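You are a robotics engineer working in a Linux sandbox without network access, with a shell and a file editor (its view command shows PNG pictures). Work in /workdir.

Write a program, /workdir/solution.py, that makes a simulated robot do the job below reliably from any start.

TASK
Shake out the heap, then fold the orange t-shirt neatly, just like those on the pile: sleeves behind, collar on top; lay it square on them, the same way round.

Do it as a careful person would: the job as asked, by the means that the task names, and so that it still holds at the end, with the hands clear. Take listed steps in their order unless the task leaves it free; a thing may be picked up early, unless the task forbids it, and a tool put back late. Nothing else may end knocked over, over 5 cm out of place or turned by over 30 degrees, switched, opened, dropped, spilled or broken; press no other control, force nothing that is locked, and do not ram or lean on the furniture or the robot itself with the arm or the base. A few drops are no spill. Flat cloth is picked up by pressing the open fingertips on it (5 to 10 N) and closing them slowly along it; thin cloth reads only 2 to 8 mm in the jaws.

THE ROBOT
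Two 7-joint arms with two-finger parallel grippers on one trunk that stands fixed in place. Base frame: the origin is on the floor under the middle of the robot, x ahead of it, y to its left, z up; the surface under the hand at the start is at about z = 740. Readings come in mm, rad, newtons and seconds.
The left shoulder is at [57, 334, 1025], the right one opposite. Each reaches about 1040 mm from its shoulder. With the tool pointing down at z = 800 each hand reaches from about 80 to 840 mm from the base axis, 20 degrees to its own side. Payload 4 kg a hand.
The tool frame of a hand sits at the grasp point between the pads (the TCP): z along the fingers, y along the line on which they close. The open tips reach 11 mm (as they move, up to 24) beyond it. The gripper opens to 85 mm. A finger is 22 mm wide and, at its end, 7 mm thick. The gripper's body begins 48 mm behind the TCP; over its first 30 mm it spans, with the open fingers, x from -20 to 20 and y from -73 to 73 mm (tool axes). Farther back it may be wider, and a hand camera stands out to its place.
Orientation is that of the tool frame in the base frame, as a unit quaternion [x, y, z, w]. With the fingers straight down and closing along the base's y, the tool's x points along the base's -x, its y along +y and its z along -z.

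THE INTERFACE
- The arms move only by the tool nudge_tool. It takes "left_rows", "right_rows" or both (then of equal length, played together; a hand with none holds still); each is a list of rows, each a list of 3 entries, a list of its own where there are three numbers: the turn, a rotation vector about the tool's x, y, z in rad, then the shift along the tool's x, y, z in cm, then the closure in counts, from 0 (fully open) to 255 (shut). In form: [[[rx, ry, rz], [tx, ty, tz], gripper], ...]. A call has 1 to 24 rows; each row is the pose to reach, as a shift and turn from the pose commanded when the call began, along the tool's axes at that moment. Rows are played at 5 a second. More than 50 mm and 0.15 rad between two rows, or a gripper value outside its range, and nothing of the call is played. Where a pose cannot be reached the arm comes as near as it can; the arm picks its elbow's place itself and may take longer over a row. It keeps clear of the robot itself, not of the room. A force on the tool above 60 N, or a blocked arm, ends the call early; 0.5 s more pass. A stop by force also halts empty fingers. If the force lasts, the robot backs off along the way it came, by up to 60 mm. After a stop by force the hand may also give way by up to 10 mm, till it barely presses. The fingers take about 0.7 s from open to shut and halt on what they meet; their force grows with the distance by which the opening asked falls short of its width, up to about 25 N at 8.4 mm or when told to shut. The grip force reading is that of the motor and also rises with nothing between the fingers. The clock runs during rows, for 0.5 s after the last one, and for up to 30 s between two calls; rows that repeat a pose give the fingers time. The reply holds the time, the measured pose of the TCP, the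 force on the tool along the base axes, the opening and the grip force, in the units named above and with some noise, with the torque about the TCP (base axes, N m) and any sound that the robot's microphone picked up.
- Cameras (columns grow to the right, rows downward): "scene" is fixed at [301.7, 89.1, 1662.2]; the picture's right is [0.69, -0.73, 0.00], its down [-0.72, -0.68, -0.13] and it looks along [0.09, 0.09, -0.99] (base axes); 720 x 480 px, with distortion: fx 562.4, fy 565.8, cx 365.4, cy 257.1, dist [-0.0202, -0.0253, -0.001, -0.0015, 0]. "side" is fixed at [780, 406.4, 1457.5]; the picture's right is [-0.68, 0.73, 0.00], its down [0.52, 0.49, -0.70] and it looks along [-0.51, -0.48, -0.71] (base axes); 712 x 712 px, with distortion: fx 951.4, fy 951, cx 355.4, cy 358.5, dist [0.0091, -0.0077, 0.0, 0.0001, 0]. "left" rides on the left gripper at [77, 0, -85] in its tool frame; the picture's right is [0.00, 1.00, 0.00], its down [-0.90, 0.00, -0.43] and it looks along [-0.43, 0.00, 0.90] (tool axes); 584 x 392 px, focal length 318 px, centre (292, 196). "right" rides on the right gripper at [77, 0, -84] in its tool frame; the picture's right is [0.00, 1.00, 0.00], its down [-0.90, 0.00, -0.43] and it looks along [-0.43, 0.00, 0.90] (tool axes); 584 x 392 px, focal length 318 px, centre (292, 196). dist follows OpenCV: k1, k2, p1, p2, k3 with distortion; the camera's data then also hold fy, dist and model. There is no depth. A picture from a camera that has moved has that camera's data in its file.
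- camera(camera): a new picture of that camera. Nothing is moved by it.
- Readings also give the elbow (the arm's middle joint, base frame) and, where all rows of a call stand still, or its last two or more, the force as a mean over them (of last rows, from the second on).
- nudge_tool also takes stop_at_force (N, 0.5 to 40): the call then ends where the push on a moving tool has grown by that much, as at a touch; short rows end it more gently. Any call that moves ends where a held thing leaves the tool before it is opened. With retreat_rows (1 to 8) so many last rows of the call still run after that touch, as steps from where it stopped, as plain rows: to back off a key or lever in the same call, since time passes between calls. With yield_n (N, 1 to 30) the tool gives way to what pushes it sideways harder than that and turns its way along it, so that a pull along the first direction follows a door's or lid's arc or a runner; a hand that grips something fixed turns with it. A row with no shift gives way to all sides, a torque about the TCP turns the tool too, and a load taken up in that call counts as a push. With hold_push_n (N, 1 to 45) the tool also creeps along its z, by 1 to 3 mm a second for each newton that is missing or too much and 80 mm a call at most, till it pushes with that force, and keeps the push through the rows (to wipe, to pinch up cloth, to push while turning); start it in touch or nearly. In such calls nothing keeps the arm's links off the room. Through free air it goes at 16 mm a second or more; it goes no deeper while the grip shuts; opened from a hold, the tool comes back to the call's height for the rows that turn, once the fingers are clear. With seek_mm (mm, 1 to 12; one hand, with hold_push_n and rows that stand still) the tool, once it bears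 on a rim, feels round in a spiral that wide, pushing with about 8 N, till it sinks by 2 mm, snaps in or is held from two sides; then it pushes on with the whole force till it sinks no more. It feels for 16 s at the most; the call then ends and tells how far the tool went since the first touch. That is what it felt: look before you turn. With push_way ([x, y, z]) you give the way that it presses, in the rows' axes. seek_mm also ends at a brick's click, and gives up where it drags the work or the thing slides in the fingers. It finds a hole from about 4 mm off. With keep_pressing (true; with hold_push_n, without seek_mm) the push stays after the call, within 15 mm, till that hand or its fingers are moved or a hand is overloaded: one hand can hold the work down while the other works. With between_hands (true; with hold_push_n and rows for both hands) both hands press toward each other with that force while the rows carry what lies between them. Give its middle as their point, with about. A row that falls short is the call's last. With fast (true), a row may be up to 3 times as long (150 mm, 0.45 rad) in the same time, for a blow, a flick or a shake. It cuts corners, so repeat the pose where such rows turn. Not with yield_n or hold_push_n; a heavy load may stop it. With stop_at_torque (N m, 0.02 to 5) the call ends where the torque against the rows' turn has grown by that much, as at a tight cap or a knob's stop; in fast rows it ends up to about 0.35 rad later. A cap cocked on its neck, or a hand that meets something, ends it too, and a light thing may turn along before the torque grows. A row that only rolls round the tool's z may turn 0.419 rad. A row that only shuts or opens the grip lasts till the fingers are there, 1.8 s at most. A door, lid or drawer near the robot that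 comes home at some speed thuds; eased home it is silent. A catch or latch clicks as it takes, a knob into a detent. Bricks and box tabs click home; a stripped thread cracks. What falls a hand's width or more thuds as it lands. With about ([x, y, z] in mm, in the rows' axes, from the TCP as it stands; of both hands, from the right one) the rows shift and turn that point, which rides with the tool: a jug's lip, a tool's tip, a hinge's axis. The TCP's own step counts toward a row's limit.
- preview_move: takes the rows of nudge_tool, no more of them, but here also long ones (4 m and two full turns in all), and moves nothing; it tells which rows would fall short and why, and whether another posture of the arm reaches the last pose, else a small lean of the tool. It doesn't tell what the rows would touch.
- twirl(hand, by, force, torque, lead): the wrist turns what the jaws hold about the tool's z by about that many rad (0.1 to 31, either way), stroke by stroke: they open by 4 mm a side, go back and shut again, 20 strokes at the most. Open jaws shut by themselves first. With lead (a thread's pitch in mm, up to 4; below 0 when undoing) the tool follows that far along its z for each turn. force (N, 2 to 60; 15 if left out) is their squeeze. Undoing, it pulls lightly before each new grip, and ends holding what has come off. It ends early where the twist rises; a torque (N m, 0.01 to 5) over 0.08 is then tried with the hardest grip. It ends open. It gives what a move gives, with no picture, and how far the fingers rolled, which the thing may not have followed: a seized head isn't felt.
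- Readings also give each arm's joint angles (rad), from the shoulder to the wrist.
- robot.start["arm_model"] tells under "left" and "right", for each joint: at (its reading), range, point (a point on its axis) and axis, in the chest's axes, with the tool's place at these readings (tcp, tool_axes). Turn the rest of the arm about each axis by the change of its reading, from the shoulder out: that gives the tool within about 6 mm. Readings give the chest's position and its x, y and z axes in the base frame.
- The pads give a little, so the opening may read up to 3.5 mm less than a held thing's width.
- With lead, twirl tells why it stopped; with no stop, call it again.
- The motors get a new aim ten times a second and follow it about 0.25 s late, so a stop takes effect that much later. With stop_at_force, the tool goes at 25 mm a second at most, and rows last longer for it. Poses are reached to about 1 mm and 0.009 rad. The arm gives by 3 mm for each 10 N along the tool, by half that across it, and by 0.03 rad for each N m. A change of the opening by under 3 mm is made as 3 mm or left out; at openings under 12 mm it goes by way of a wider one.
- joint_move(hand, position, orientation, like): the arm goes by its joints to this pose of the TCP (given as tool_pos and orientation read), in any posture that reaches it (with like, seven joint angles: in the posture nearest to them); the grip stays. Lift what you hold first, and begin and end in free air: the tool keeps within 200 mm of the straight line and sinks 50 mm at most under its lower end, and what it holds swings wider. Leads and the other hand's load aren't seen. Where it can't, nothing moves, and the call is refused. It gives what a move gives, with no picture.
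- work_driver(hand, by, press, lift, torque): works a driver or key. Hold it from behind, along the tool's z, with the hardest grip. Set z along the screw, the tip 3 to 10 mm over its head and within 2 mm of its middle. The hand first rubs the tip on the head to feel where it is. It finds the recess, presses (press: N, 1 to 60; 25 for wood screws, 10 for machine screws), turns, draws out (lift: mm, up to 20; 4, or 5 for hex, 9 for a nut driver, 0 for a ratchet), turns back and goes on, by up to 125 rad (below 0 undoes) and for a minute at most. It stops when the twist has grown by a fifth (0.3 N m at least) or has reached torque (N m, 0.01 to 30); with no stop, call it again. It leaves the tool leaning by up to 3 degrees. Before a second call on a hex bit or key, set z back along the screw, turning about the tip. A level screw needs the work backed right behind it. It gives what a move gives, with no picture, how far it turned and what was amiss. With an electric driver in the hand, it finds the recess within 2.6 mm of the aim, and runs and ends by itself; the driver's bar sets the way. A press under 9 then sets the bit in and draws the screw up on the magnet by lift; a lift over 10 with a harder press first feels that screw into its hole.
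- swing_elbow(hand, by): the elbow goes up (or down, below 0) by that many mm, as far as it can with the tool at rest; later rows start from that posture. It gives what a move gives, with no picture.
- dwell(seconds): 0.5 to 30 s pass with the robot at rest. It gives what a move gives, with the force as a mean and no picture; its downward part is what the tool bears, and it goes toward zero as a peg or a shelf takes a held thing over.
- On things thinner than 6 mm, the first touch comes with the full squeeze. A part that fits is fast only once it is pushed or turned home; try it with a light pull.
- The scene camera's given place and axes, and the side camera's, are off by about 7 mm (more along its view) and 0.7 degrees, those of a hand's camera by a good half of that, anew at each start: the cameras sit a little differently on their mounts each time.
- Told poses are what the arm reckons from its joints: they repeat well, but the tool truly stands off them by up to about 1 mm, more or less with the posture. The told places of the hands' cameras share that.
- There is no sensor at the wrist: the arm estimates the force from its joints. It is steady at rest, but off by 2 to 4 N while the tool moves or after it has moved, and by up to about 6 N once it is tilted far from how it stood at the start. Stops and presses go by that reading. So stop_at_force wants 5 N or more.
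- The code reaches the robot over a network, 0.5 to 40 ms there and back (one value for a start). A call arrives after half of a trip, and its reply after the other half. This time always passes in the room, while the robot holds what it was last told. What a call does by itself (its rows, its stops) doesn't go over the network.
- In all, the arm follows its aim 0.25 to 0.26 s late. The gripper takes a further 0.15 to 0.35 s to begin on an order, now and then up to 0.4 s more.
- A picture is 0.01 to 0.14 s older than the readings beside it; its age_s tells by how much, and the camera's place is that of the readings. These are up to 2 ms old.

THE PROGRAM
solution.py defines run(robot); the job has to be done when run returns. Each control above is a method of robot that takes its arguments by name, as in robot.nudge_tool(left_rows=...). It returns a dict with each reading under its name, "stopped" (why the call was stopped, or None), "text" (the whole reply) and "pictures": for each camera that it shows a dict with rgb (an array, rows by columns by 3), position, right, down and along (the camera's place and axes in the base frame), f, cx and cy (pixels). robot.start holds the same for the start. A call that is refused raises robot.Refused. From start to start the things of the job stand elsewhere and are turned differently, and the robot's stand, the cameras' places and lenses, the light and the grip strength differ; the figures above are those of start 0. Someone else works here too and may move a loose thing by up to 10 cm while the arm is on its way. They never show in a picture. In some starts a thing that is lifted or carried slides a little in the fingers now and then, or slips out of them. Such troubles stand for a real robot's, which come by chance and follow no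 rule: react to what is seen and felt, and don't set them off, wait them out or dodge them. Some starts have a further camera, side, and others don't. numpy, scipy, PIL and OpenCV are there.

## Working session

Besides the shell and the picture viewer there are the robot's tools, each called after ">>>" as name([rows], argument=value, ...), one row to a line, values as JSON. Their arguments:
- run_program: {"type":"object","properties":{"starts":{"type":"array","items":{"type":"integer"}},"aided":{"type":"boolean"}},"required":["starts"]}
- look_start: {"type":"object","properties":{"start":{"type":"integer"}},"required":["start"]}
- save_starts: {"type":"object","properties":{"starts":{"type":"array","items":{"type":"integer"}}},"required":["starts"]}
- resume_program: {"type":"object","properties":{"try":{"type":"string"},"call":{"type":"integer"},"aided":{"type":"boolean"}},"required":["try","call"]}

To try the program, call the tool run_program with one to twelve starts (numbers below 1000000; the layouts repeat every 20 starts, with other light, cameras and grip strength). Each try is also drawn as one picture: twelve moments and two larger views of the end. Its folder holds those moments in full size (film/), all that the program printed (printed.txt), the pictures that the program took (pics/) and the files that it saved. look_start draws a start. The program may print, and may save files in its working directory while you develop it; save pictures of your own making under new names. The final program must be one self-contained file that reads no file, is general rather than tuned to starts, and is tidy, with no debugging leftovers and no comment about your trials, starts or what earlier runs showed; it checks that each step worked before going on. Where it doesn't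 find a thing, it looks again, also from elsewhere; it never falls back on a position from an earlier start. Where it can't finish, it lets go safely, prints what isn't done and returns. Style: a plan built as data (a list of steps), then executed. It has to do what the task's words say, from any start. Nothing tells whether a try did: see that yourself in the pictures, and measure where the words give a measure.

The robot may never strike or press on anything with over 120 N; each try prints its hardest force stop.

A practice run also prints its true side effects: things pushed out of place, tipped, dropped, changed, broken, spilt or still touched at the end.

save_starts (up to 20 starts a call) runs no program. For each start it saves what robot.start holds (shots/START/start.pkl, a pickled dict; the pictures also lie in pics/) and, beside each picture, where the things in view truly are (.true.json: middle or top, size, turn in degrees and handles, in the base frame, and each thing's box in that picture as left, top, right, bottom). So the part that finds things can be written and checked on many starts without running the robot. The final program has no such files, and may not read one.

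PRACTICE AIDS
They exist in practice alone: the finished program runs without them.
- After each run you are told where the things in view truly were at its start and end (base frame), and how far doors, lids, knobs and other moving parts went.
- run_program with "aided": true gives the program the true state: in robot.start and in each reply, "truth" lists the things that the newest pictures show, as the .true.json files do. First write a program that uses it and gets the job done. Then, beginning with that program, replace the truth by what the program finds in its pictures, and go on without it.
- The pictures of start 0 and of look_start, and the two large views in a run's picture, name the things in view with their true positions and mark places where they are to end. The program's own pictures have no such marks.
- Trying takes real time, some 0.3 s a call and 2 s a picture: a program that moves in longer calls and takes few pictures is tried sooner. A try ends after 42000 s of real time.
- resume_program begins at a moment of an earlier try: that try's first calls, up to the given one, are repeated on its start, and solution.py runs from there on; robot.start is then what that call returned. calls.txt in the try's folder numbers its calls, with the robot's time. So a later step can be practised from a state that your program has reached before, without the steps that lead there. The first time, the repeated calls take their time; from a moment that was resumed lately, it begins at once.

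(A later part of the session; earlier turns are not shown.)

View /workdir/view/all_scene.png

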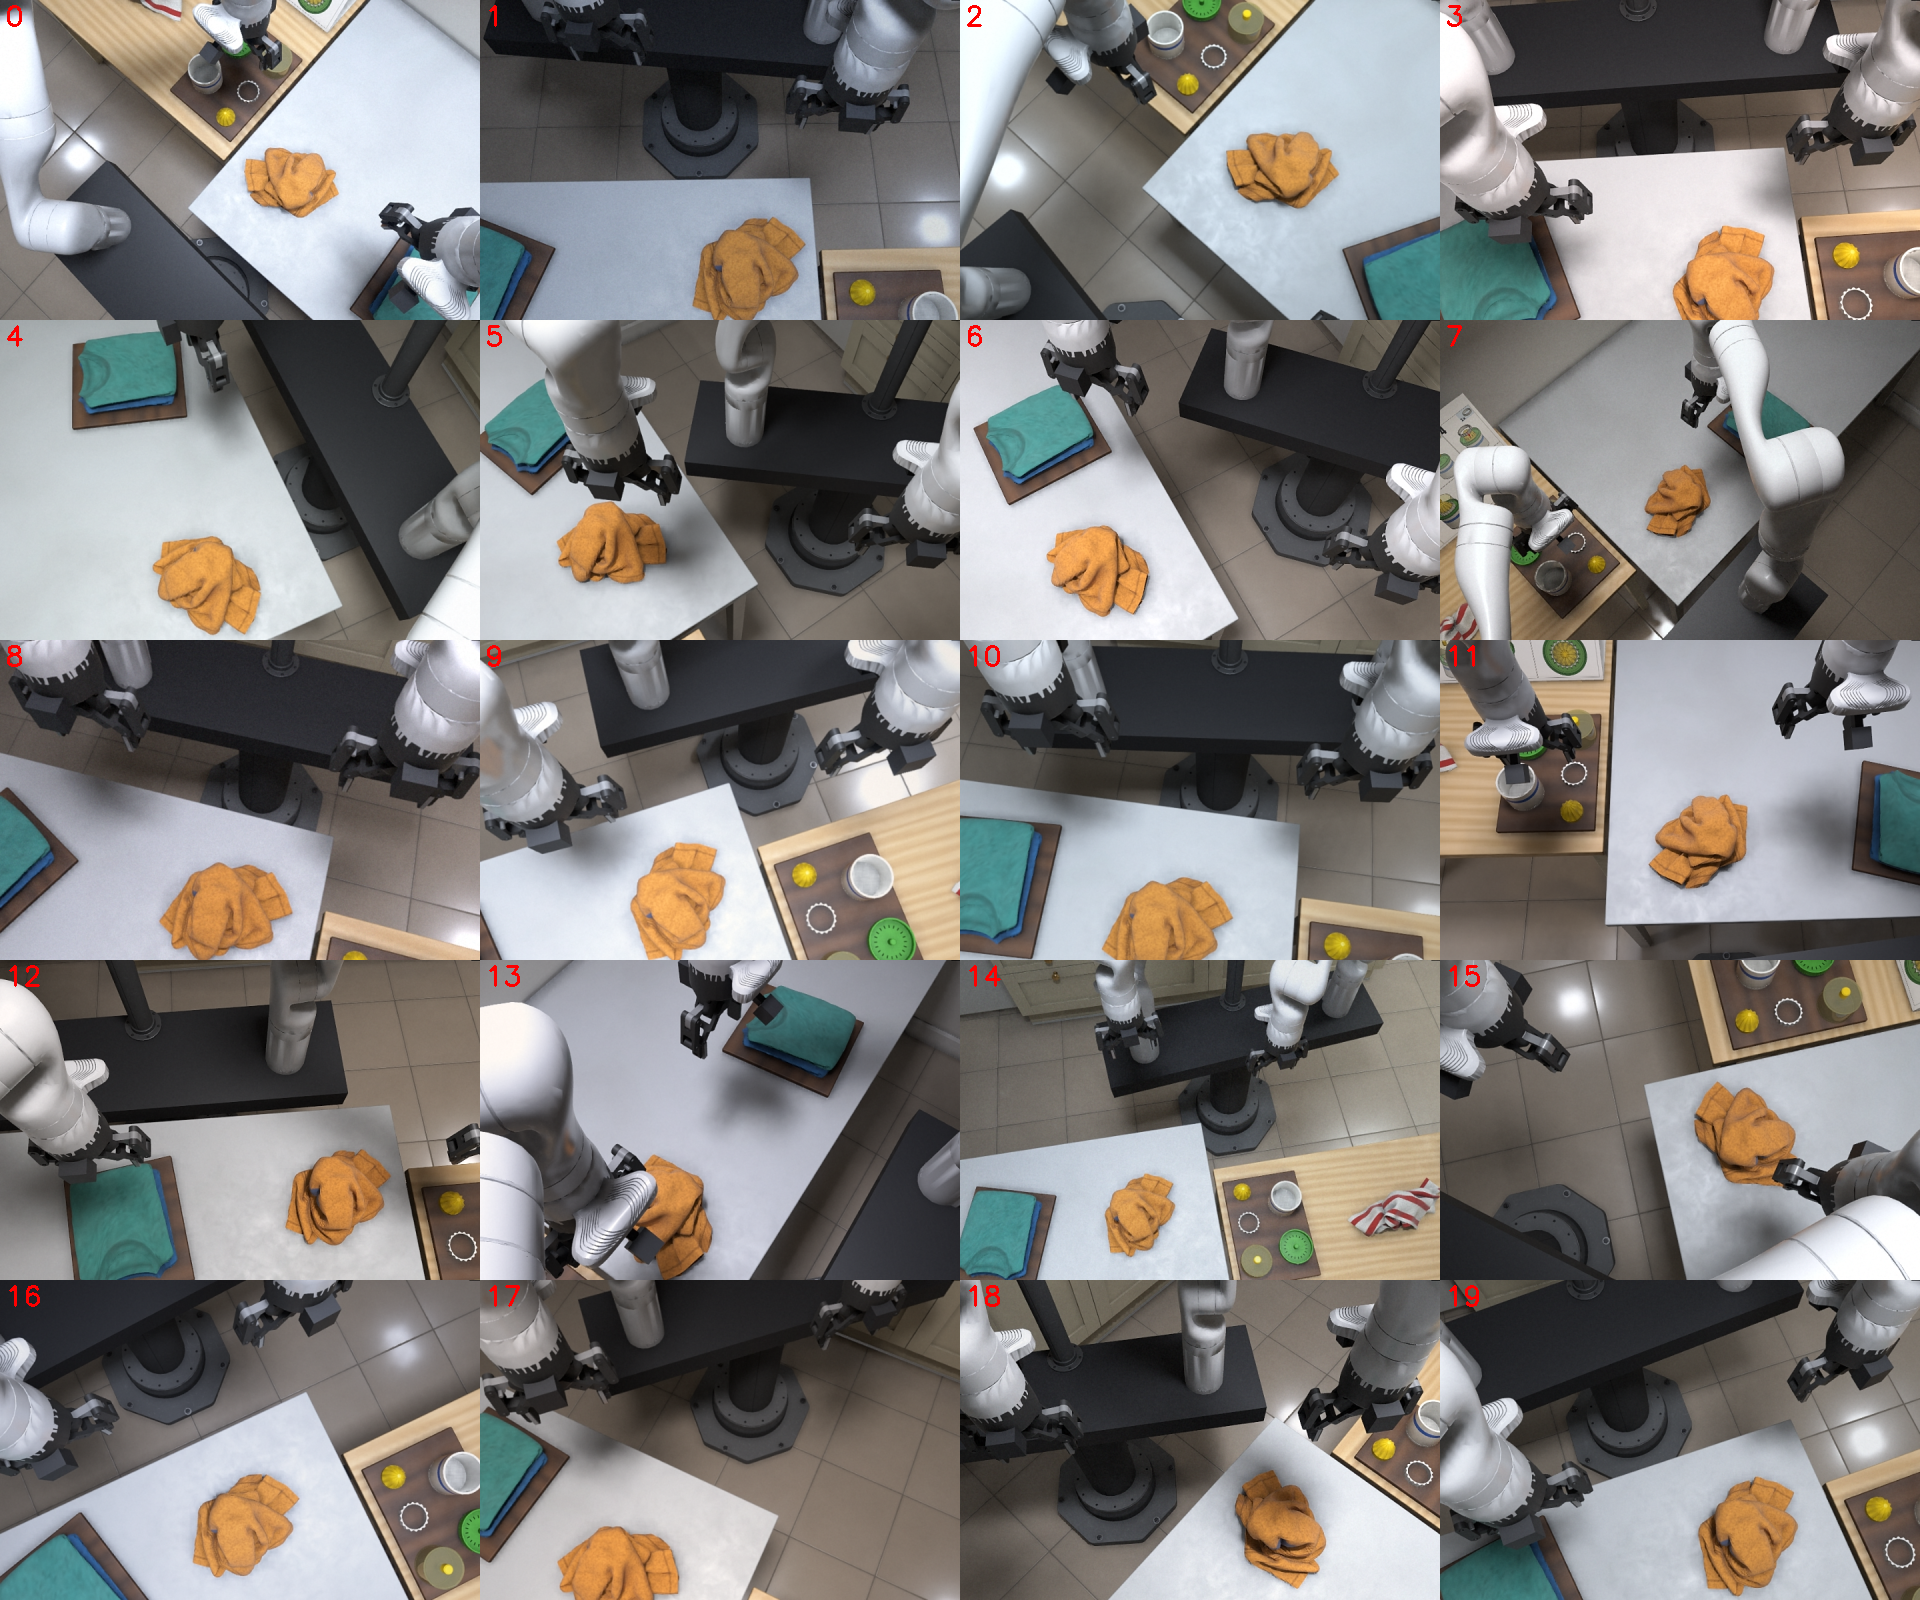

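View /workdir/view/all_right.png

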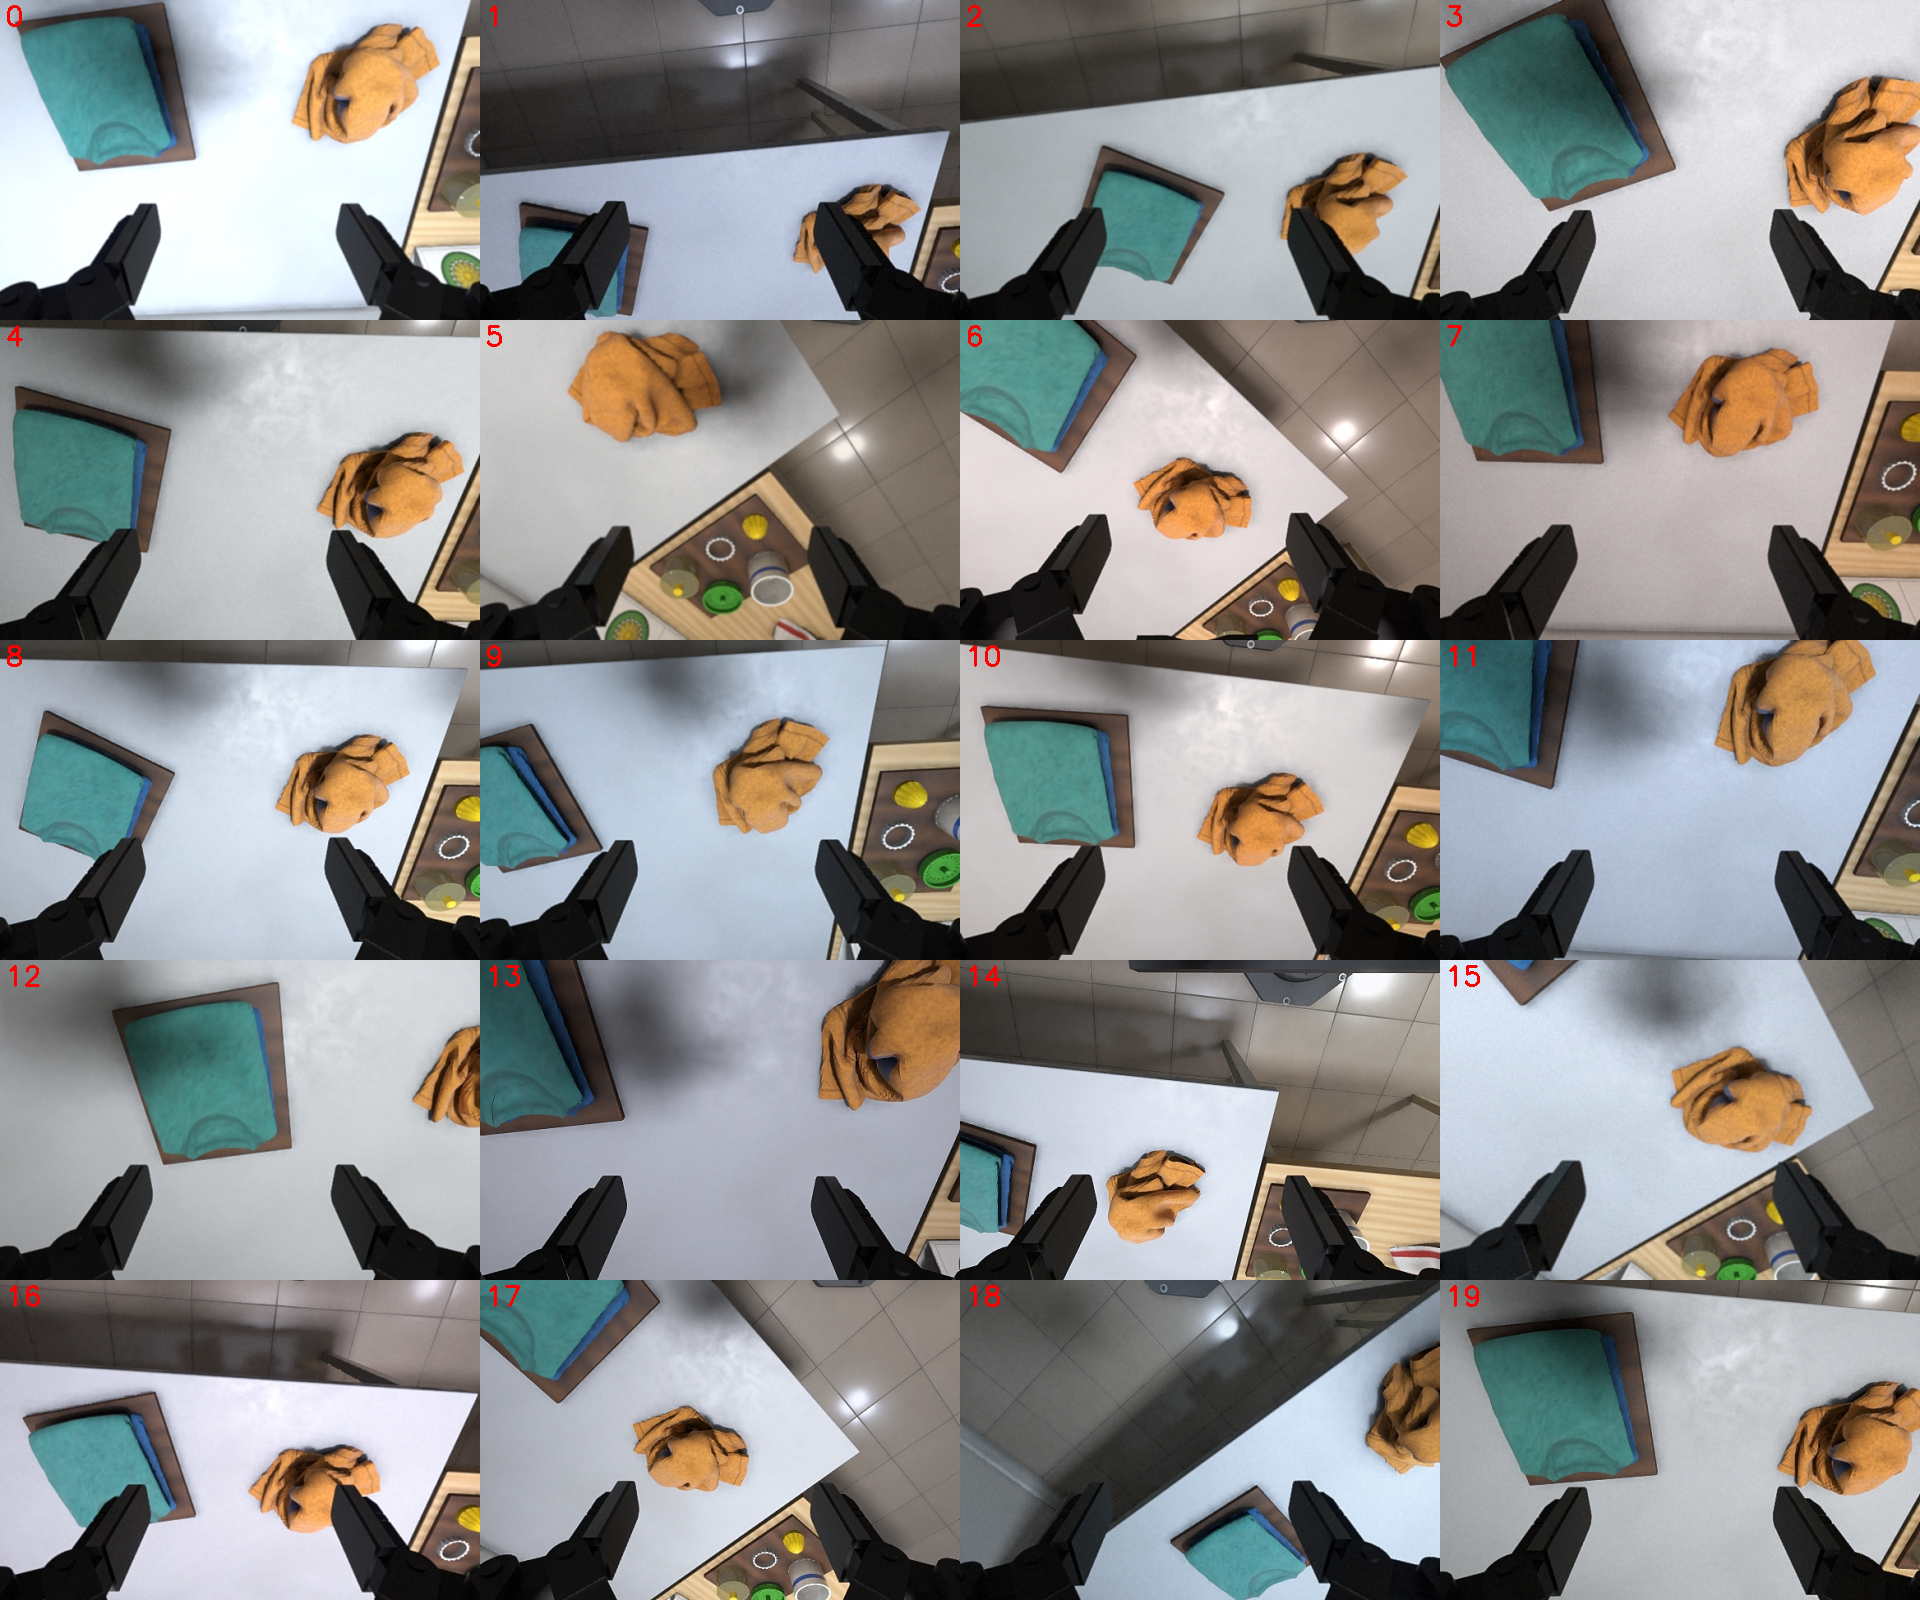

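View /workdir/view/all_side.png

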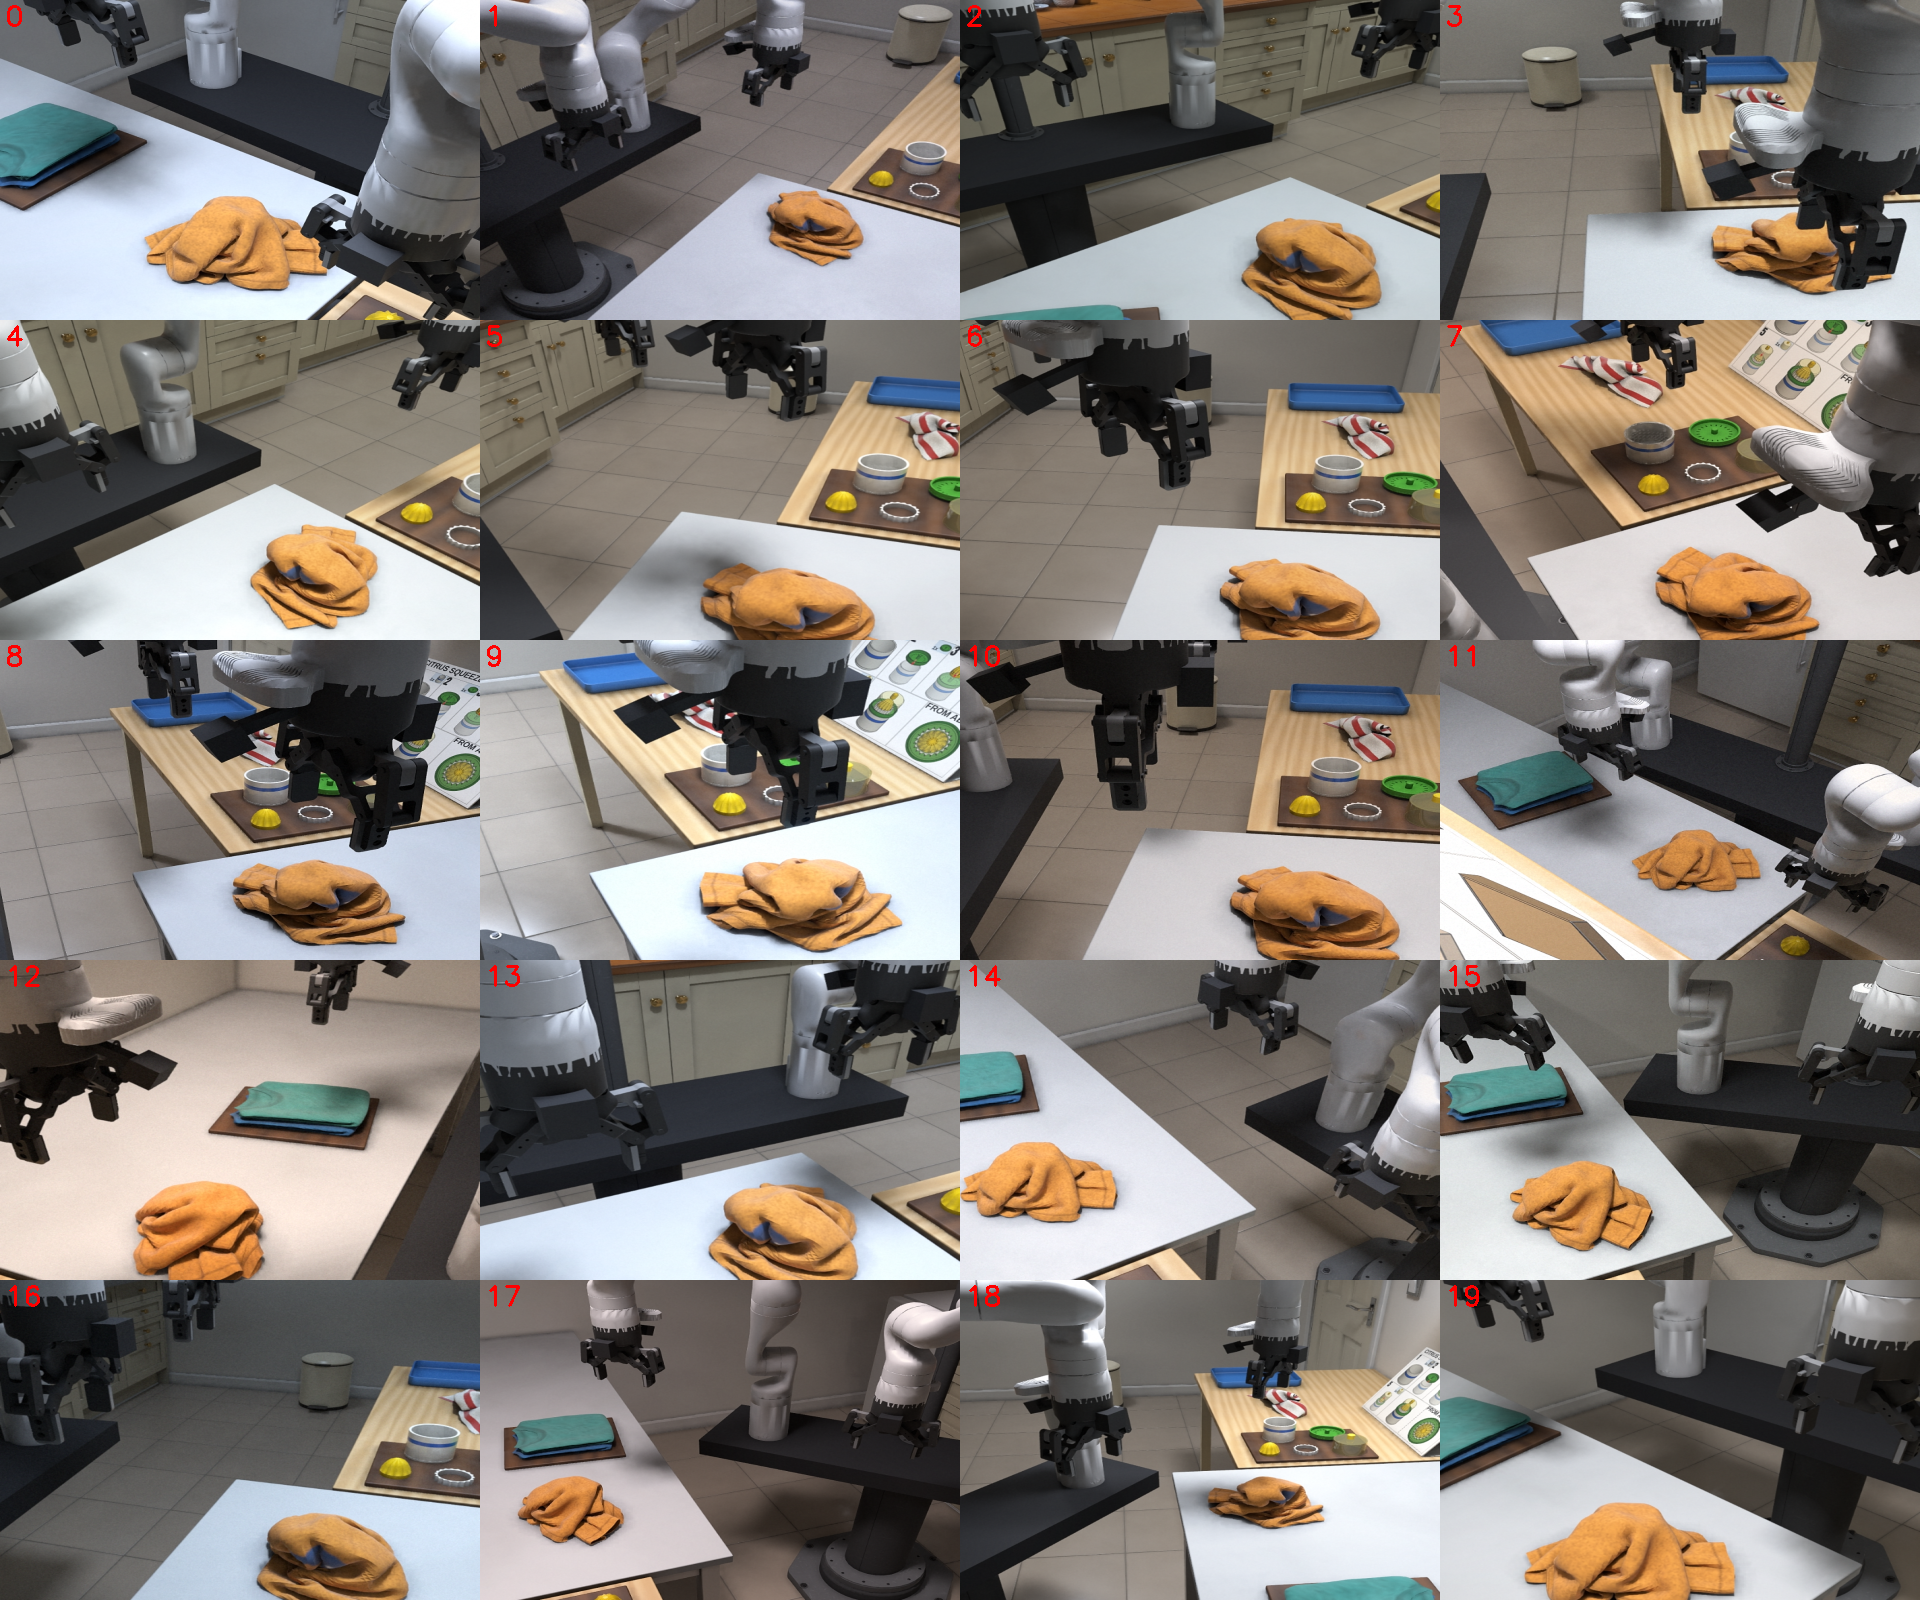

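```bash
cd /workdir; mkdir -p dev; cat > dev/util.py <<'EOF'
import numpy as np, cv2, pickle, json, glob
def project(pic, P):
    P=np.asarray(P,float)
    d=P-np.asarray(pic['position'],float)
    x=d@np.asarray(pic['right']); y=d@np.asarray(pic['down']); z=d@np.asarray(pic['along'])
    zz=np.where(z>1,z,np.nan)
    x=x/zz; y=y/zz
    if 'dist' in pic:
        k1,k2,p1,p2,k3=pic['dist']
        r2=x*x+y*y
        r2=np.where(r2<1.2,r2,np.nan)
        g=1+k1*r2+k2*r2**2+k3*r2**3
        x,y=x*g+2*p1*x*y+p2*(r2+2*x*x), y*g+p1*(r2+2*y*y)+2*p2*x*y
    return np.stack([pic['f']*x+pic['cx'], pic.get('fy',pic['f'])*y+pic['cy']],-1)
def topview(pic,x0,x1,y0,y1,z=740,res=2.0):
    xs=np.arange(x1,x0,-res); ys=np.arange(y1,y0,-res)
    X,Y=np.meshgrid(xs,ys,indexing='ij')
    uv=project(pic,np.stack([X,Y,np.full_like(X,z)],-1))
    uv=np.nan_to_num(uv,nan=-10).astype(np.float32)
    return cv2.remap(pic['rgb'],uv[...,0],uv[...,1],cv2.INTER_LINEAR)
def loadpic(path):
    path=path[:-4] if path.endswith('.png') else path
    p=json.load(open(path+'.json'))
    p['rgb']=cv2.imread(path+'.png')[:,:,::-1].copy()
    return p
def save(path,rgb): cv2.imwrite(path,np.ascontiguousarray(rgb[:,:,::-1]))
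def tile(ims,cols,size=None):
    if size: ims=[cv2.resize(i,size,interpolation=cv2.INTER_AREA) for i in ims]
    ims=list(ims)
    while len(ims)%cols: ims.append(np.zeros_like(ims[0]))
    return np.vstack([np.hstack(ims[r:r+cols]) for r in range(0,len(ims),cols)])
EOF
python3 -c "
import sys; sys.path.insert(0,'dev')
from util import *
ims=[]
for i in range(20):
    s=pickle.load(open(f'shots/{i}/start.pkl','rb'))
    out=None
    for c in ['side','left','right','scene']:
        t=topview(s['pictures'][c],-100,1300,-1100,900,res=4)
        m=(t.max(-1)>45)
        out=t.copy() if out is None else np.where(m[...,None],t,out)
    out=np.ascontiguousarray(out)
    for x in range(0,1300,200): cv2.line(out,(0,(1300-x)//4),(500,(1300-x)//4),(255,0,255) if x else (255,0,0),1)
    for y in range(-1000,900,200): cv2.line(out,((900-y)//4,0),((900-y)//4,350),(255,0,255) if y else (255,0,0),1)
    cv2.putText(out,str(i),(5,25),0,0.9,(255,0,0),2)
    ims.append(out)
save('view/top.png',tile(ims,4))
"
```

```text
(no output)
```

View /workdir/view/top.png

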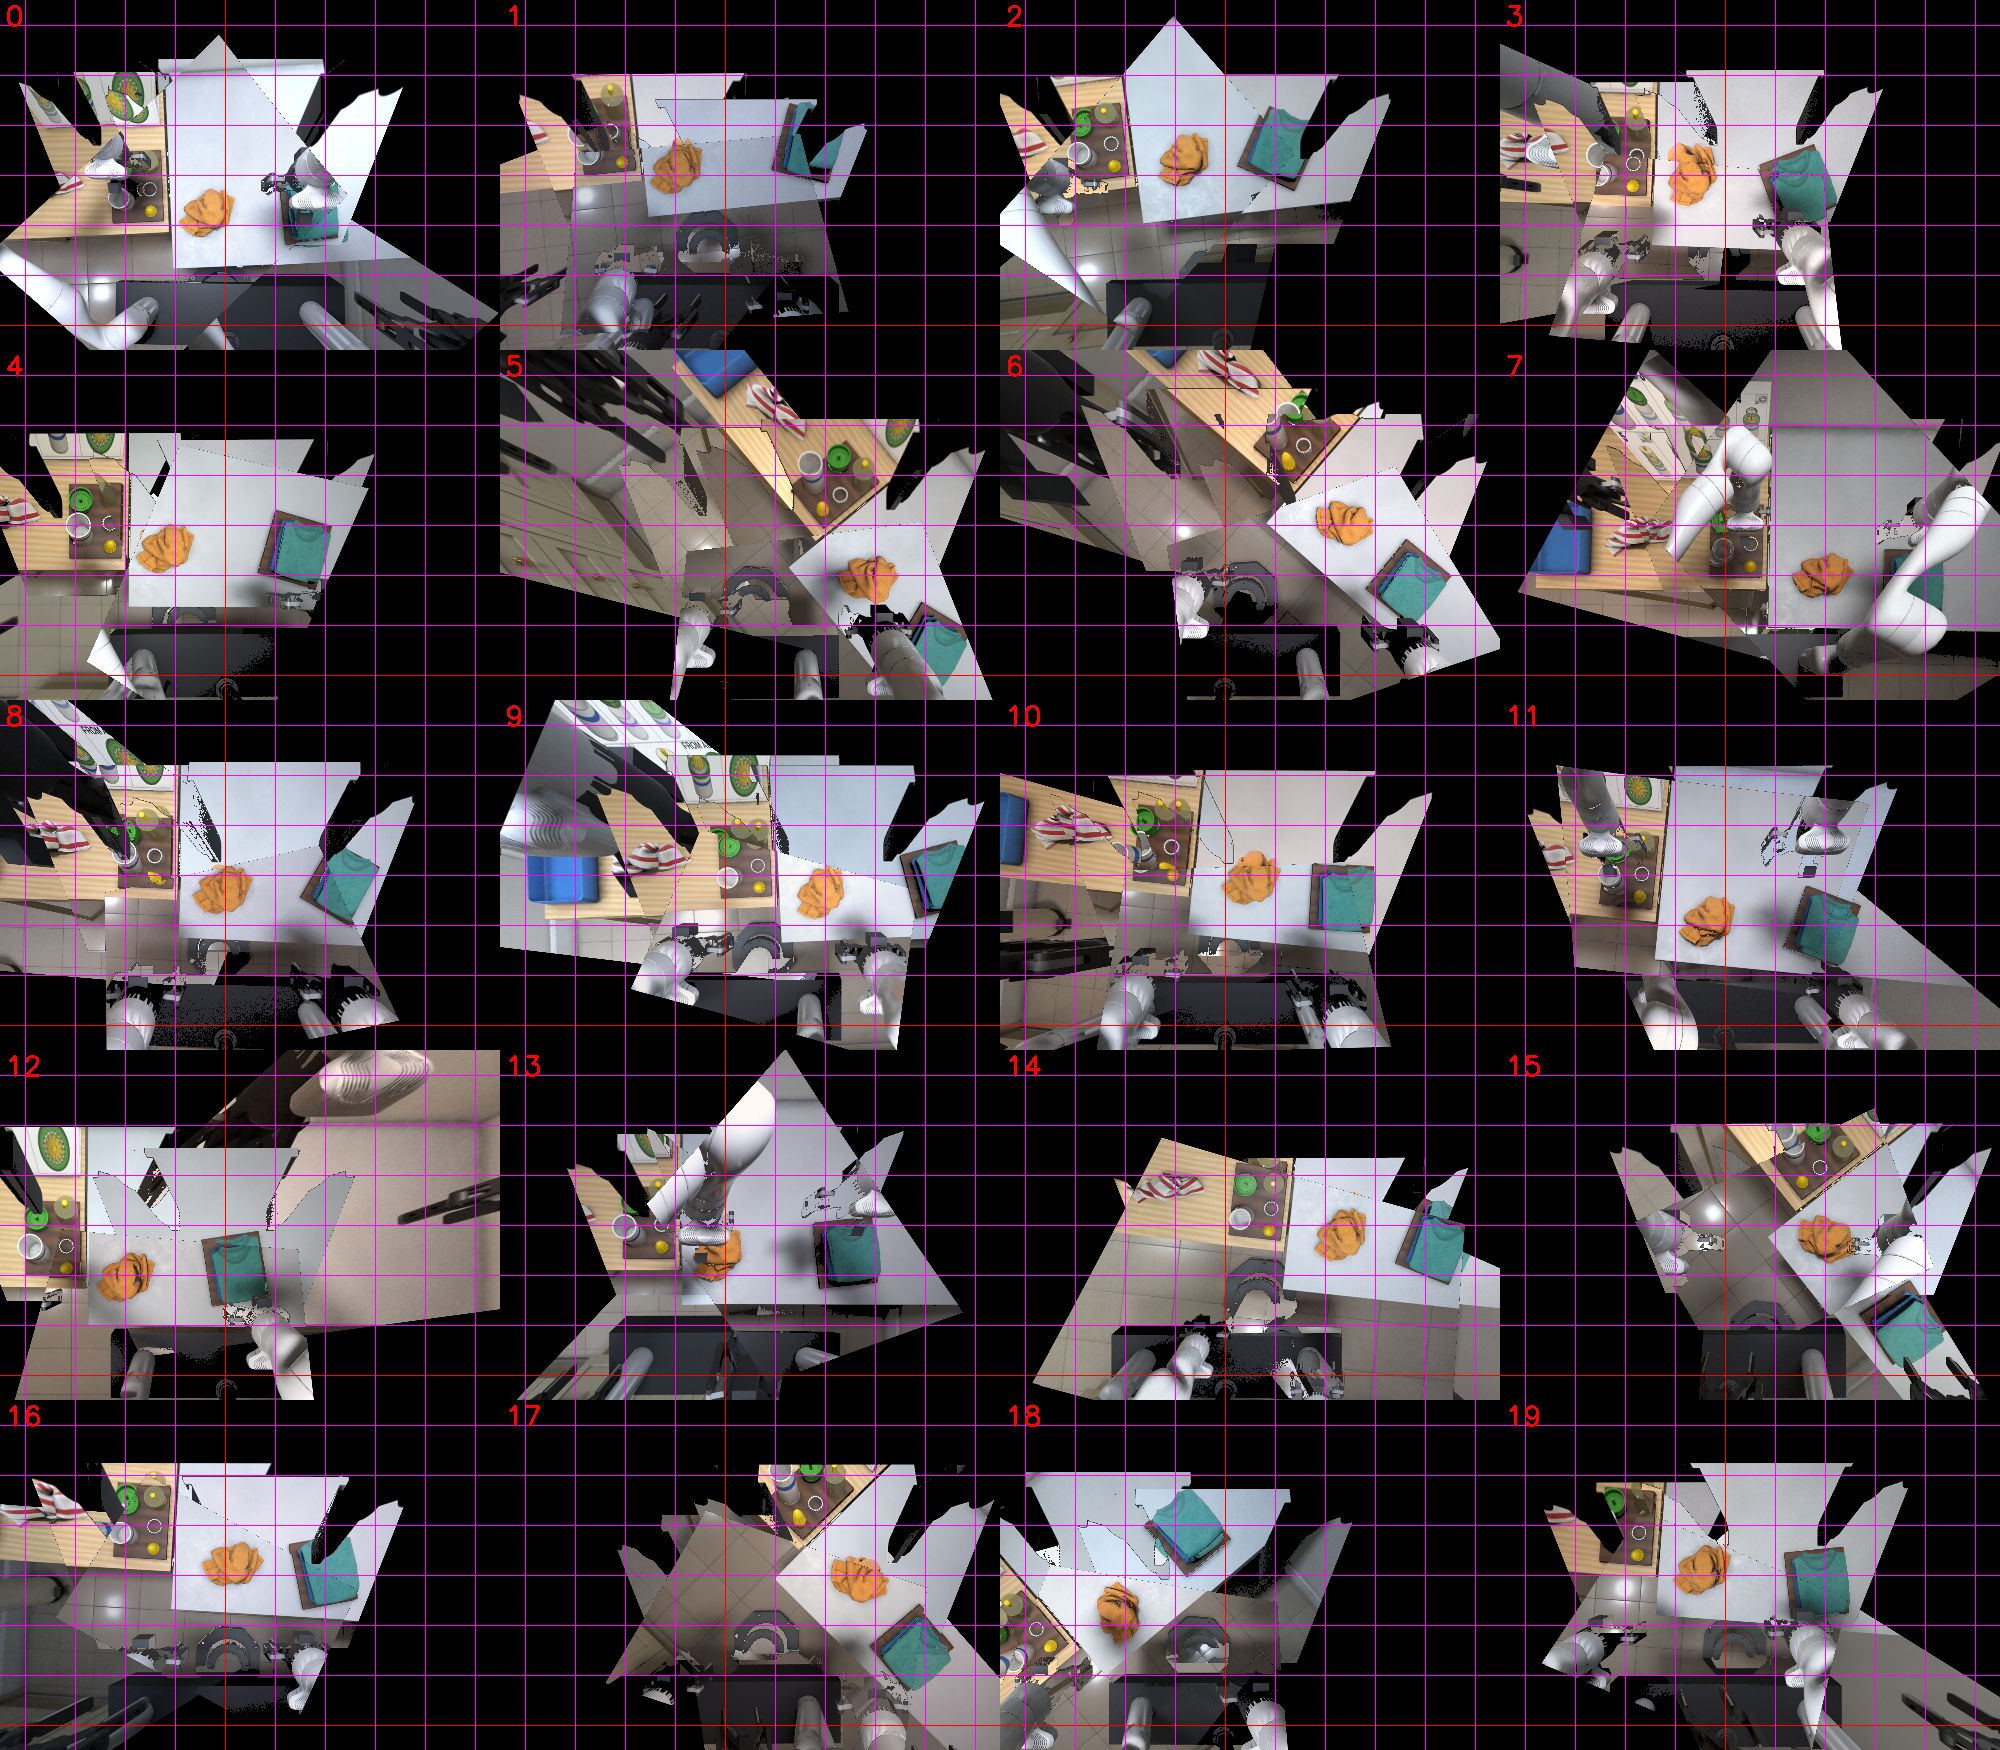

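```bash
cd /workdir; cat > dev/lib0.py <<'EOF'
import time, pickle
import numpy as np, cv2
from scipy.spatial.transform import Rotation as Rot

def unit(v):
    v=np.asarray(v,float); return v/np.linalg.norm(v)
def frame(z,x):
    z=unit(z); x=np.asarray(x,float); x=unit(x-z*(x@z)); return np.stack([x,np.cross(z,x),z],1)
def down(yaw=0.0,tilt=0.0,tiltdir=None):
    R=Rot.from_euler('z',yaw).as_matrix()@np.diag([-1.,1,-1])
    if tilt:
        a=yaw if tiltdir is None else tiltdir
        R=Rot.from_rotvec(tilt*np.array([np.sin(a),-np.cos(a),0])).as_matrix()@R
    return R
class Bot:
    def __init__(s,robot):
        s.r=robot; s.last=robot.start; s.grip={h:(0 if robot.start[h+'_width']>40 else 255) for h in('left','right')}; s.n=0
    def pose(s,h): return np.array(s.last[h+'_tool_pos'],float), Rot.from_quat(s.last[h+'_orientation']).as_matrix()
    def keep(s,rep):
        if 'left_tool_pos' in rep: s.last=rep
        return rep
    def play(s,paths,**kw):
        n=max(len(p) for p in paths.values())
        for i in range(0,n,24):
            a={}
            for h,p in paths.items():
                p=list(p)+[p[-1]]*(n-len(p))
                p0,R0=s.pose(h)
                a[h+'_rows']=[[Rot.from_matrix(R0.T@R).as_rotvec().tolist(),(R0.T@(np.asarray(q)-p0)/10).tolist(),int(g)] for q,R,g in p[i:i+24]]
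                s.grip[h]=int(p[i:i+24][-1][2])
            rep=s.keep(s.r.nudge_tool(**a,**kw))
            if rep['stopped']:
                print('stopped',rep['stopped']); break
        return rep
    def line(s,h,p,R=None,g=None,step=40,turn=0.12,n=None,start=None):
        p0,R0=start or s.pose(h); R=R0 if R is None else R; g=s.grip[h] if g is None else g
        p=np.asarray(p,float); w=Rot.from_matrix(R0.T@R).as_rotvec()
        n=n or max(1,int(np.ceil(max(np.linalg.norm(p-p0)/step,np.linalg.norm(w)/turn))))
        return [(p0+(p-p0)*k/n,R0@Rot.from_rotvec(w*k/n).as_matrix(),g) for k in range(1,n+1)]
    def go(s,h,p,R=None,g=None,step=40,**kw):
        return s.play({h:s.line(h,p,R,g,step)},**kw)
    def both(s,l,r,step=40,**kw):
        n=max(len(s.line('left',*l,step=step)),len(s.line('right',*r,step=step)))
        return s.play({'left':s.line('left',*l,n=n),'right':s.line('right',*r,n=n)},**kw)
    def cam(s,c):
        rep=s.r.camera(camera=c); s.keep(rep); return rep['pictures'][c],rep
    def show(s,tag=''):
        l=s.last
        print(tag,'t',l['time_s'],*[f"{h[0]} p{l[h+'_tool_pos']} F{l[h+'_ft_force']} w{l[h+'_width']} g{l[h+'_grasp_force']}" for h in('left','right')])
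def shirt(rep):
    t=rep.get('truth')
    if isinstance(t,dict): t=t.get('things',t)
    for k in t or []:
        if 'orange' in k['name']: return k
EOF
cat > dev/e1.py <<'EOF'
def run(robot):
    b=Bot(robot); t0=time.time()
    print(type(robot),[a for a in dir(robot) if not a.startswith('_')])
    print(shirt(robot.start))
    rep=b.both(([400,380,1100],down()),([448,60,1000],down()))
    print(rep['text']); print(list(rep.keys()), list(rep.get('pictures',{}).keys())); print('real',time.time()-t0)
    p,rep=b.cam('right'); print(rep['text']); print('real',time.time()-t0)
    rep=b.go('right',[460,87,800],down()); b.show('down'); print('real',time.time()-t0)
    p,rep=b.cam('side')
    rep=b.go('right',[460,87,800],down(),g=255); b.show('shut'); print(rep['text']); print('real',time.time()-t0)
    rep=b.go('right',[460,30,1250],down()); b.show('up'); print('real',time.time()-t0)
    for c in ('side','scene','right'):
        p,rep=b.cam(c); print(shirt(rep))
    print('real',time.time()-t0)
EOF
cat dev/lib0.py dev/e1.py > solution.py
```

```text
(no output)
```

>>> run_program(starts=[0], aided=true)

```text
start 0: the program ran to its end; ended at 11 s after 9 calls; force stops 0; side effects: small tee is still touched; picture: runs/002_start0/film.png
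truly, at the start (base frame, mm): small orange t-shirt middle [448.0, 87.0, 772.0], its own corners (two of the hem, then the upper outer ends) [[527.0, 85.0, 741.0], [454.0, 83.0, 741.0], [408.0, 190.0, 741.0], [496.0, 6.0, 741.0]], the middle of its top edge [366.0, 118.0, 745.0], 20% lying open; squeezer cover middle [641.0, 326.0, 785.0], turned -87.0 degrees; pip ring middle [538.0, 324.0, 759.0], turned -87.0 degrees; squeezer cone middle [451.0, 319.0, 773.0], turned -87.0 degrees; squeezer beaker middle [490.0, 425.0, 787.0], turned -87.0 degrees; squeezer board middle [553.0, 381.0, 746.0], turned -87.0 degrees; squeezer strainer middle [615.0, 438.0, 765.0], turned -87.0 degrees; folded teal t-shirt middle [461.0, -328.0, 783.0], turned -82.0 degrees; folded blue t-shirt middle [472.0, -320.0, 762.0], turned -85.0 degrees; linen board middle [465.0, -322.0, 746.0], turned -84.0 degrees; citrus squeezer leaflet middle [890.0, 505.0, 873.0], turned -87.0 degrees
truly, at the end (base frame, mm): small orange t-shirt middle [459.0, 34.0, 1114.0], its own corners (two of the hem, then the upper outer ends) [[521.0, 65.0, 1048.0], [481.0, 36.0, 1086.0], [392.0, 69.0, 1029.0], [553.0, 29.0, 963.0]], the middle of its top edge [355.0, 11.0, 1060.0], 14% lying open; squeezer beaker middle [490.0, 425.0, 787.0], turned -87.0 degrees; squeezer cone middle [451.0, 319.0, 773.0], turned -87.0 degrees; pip ring middle [538.0, 324.0, 759.0], turned -87.0 degrees; squeezer board middle [553.0, 381.0, 746.0], turned -87.0 degrees; squeezer cover middle [641.0, 326.0, 785.0], turned -87.0 degrees; squeezer strainer middle [615.0, 438.0, 765.0], turned -87.0 degrees
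right_joint angles', 'right_elbow', "left joints allow a turn about the tool's z of", "right joints allow a turn about the tool's z of", 'chest position', 'chest axes', 'truth', 'pictures'] []
real 2.607285737991333
taken
real 3.073225259780884
down t 4.1 l p[399.8, 379.6, 1099.9] F[-0.1, 1.4, 0.1] w85.1 g0.0 r p[460.2, 86.8, 799.7] F[-0.7, 0.7, 0.8] w85.1 g0.2
real 8.332343578338623
shut t 7.7 l p[399.9, 379.6, 1099.9] F[-0.1, 1.4, 0.2] w85.1 g0.1 r p[459.6, 88.2, 800.0] F[-0.6, -1.1, 1.1] w10.3 g6.2
time_s: 7.7
left_tool_pos: [399.9, 379.6, 1099.9]
left_orientation: [-0.001, 1.0, 0.0, 0.0]
left_ft_force: [-0.1, 1.4, 0.2]
left_torque: [-0.24, -0.08, 0.02]
left_width: 85.1
left_grasp_force: 0.1
left_joint angles: [-1.14, 0.679, -1.838, 1.581, 0.66, 1.728, 2.492]
left_elbow: [156.0, 571.0, 1355.9]
right_tool_pos: [459.6, 88.2, 800.0]
right_orientation: [0.001, 1.0, 0.001, 0.003]
right_ft_force: [-0.6, -1.1, 1.1]
right_torque: [0.22, -0.04, 0.05]
right_width: 10.3
right_grasp_force: 6.2
right_joint angles: [0.641, 0.906, -0.323, 1.318, 0.312, 0.963, 2.114]
right_elbow: [327.9, -138.0, 1286.1]
right joints allow a turn about the tool's z of: [6.109, -1.396]
chest position: [-0.2, 0.0, 1024.9]
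chest axes: [[1.0, 0.0, 0.0], [0.0, 1.0, 0.0], [0.0, 0.0, 1.0]]
real 49.55620312690735
up t 11.3 l p[399.9, 379.6, 1099.8] F[-0.1, 1.0, -0.1] w85.1 g0.2 r p[460.8, 37.2, 1187.7] F[-1.1, -0.1, -2.0] w8.4 g18.6
real 99.95297718048096
{'name': 'small orange t-shirt', 'centre': [459.0, 34.0, 1114.0], 'corners': [[350.0, 13.0, 1068.0], [546.0, 11.0, 983.0], [567.0, 68.0, 1049.0], [364.0, 73.0, 1117.0]], 'top_z': 1230.0, 'own_corners': [[520.0, 65.0, 1048.0], [481.0, 36.0, 1086.0], [392.0, 69.0, 1029.0], [552.0, 29.0, 963.0]], 'lies_open': 0.14, 'neck': [355.0, 11.0, 1060.0]}
{'name': 'small orange t-shirt', 'centre': [459.0, 34.0, 1114.0], 'corners': [[350.0, 13.0, 1068.0], [546.0, 11.0, 983.0], [567.0, 69.0, 1049.0], [364.0, 73.0, 1117.0]], 'top_z': 1230.0, 'own_corners': [[521.0, 65.0, 1048.0], [481.0, 36.0, 1086.0], [392.0, 69.0, 1029.0], [553.0, 29.0, 963.0]], 'lies_open': 0.14, 'neck': [355.0, 11.0, 1060.0]}
{'name': 'small orange t-shirt', 'centre': [459.0, 34.0, 1114.0], 'corners': [[350.0, 13.0, 1068.0], [546.0, 11.0, 983.0], [566.0, 69.0, 1049.0], [364.0, 73.0, 1117.0]], 'top_z': 1230.0, 'own_corners': [[521.0, 65.0, 1048.0], [481.0, 36.0, 1086.0], [392.0, 69.0, 1029.0], [553.0, 29.0, 963.0]], 'lies_open': 0.14, 'neck': [355.0, 11.0, 1060.0]}
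real 103.05276608467102
```

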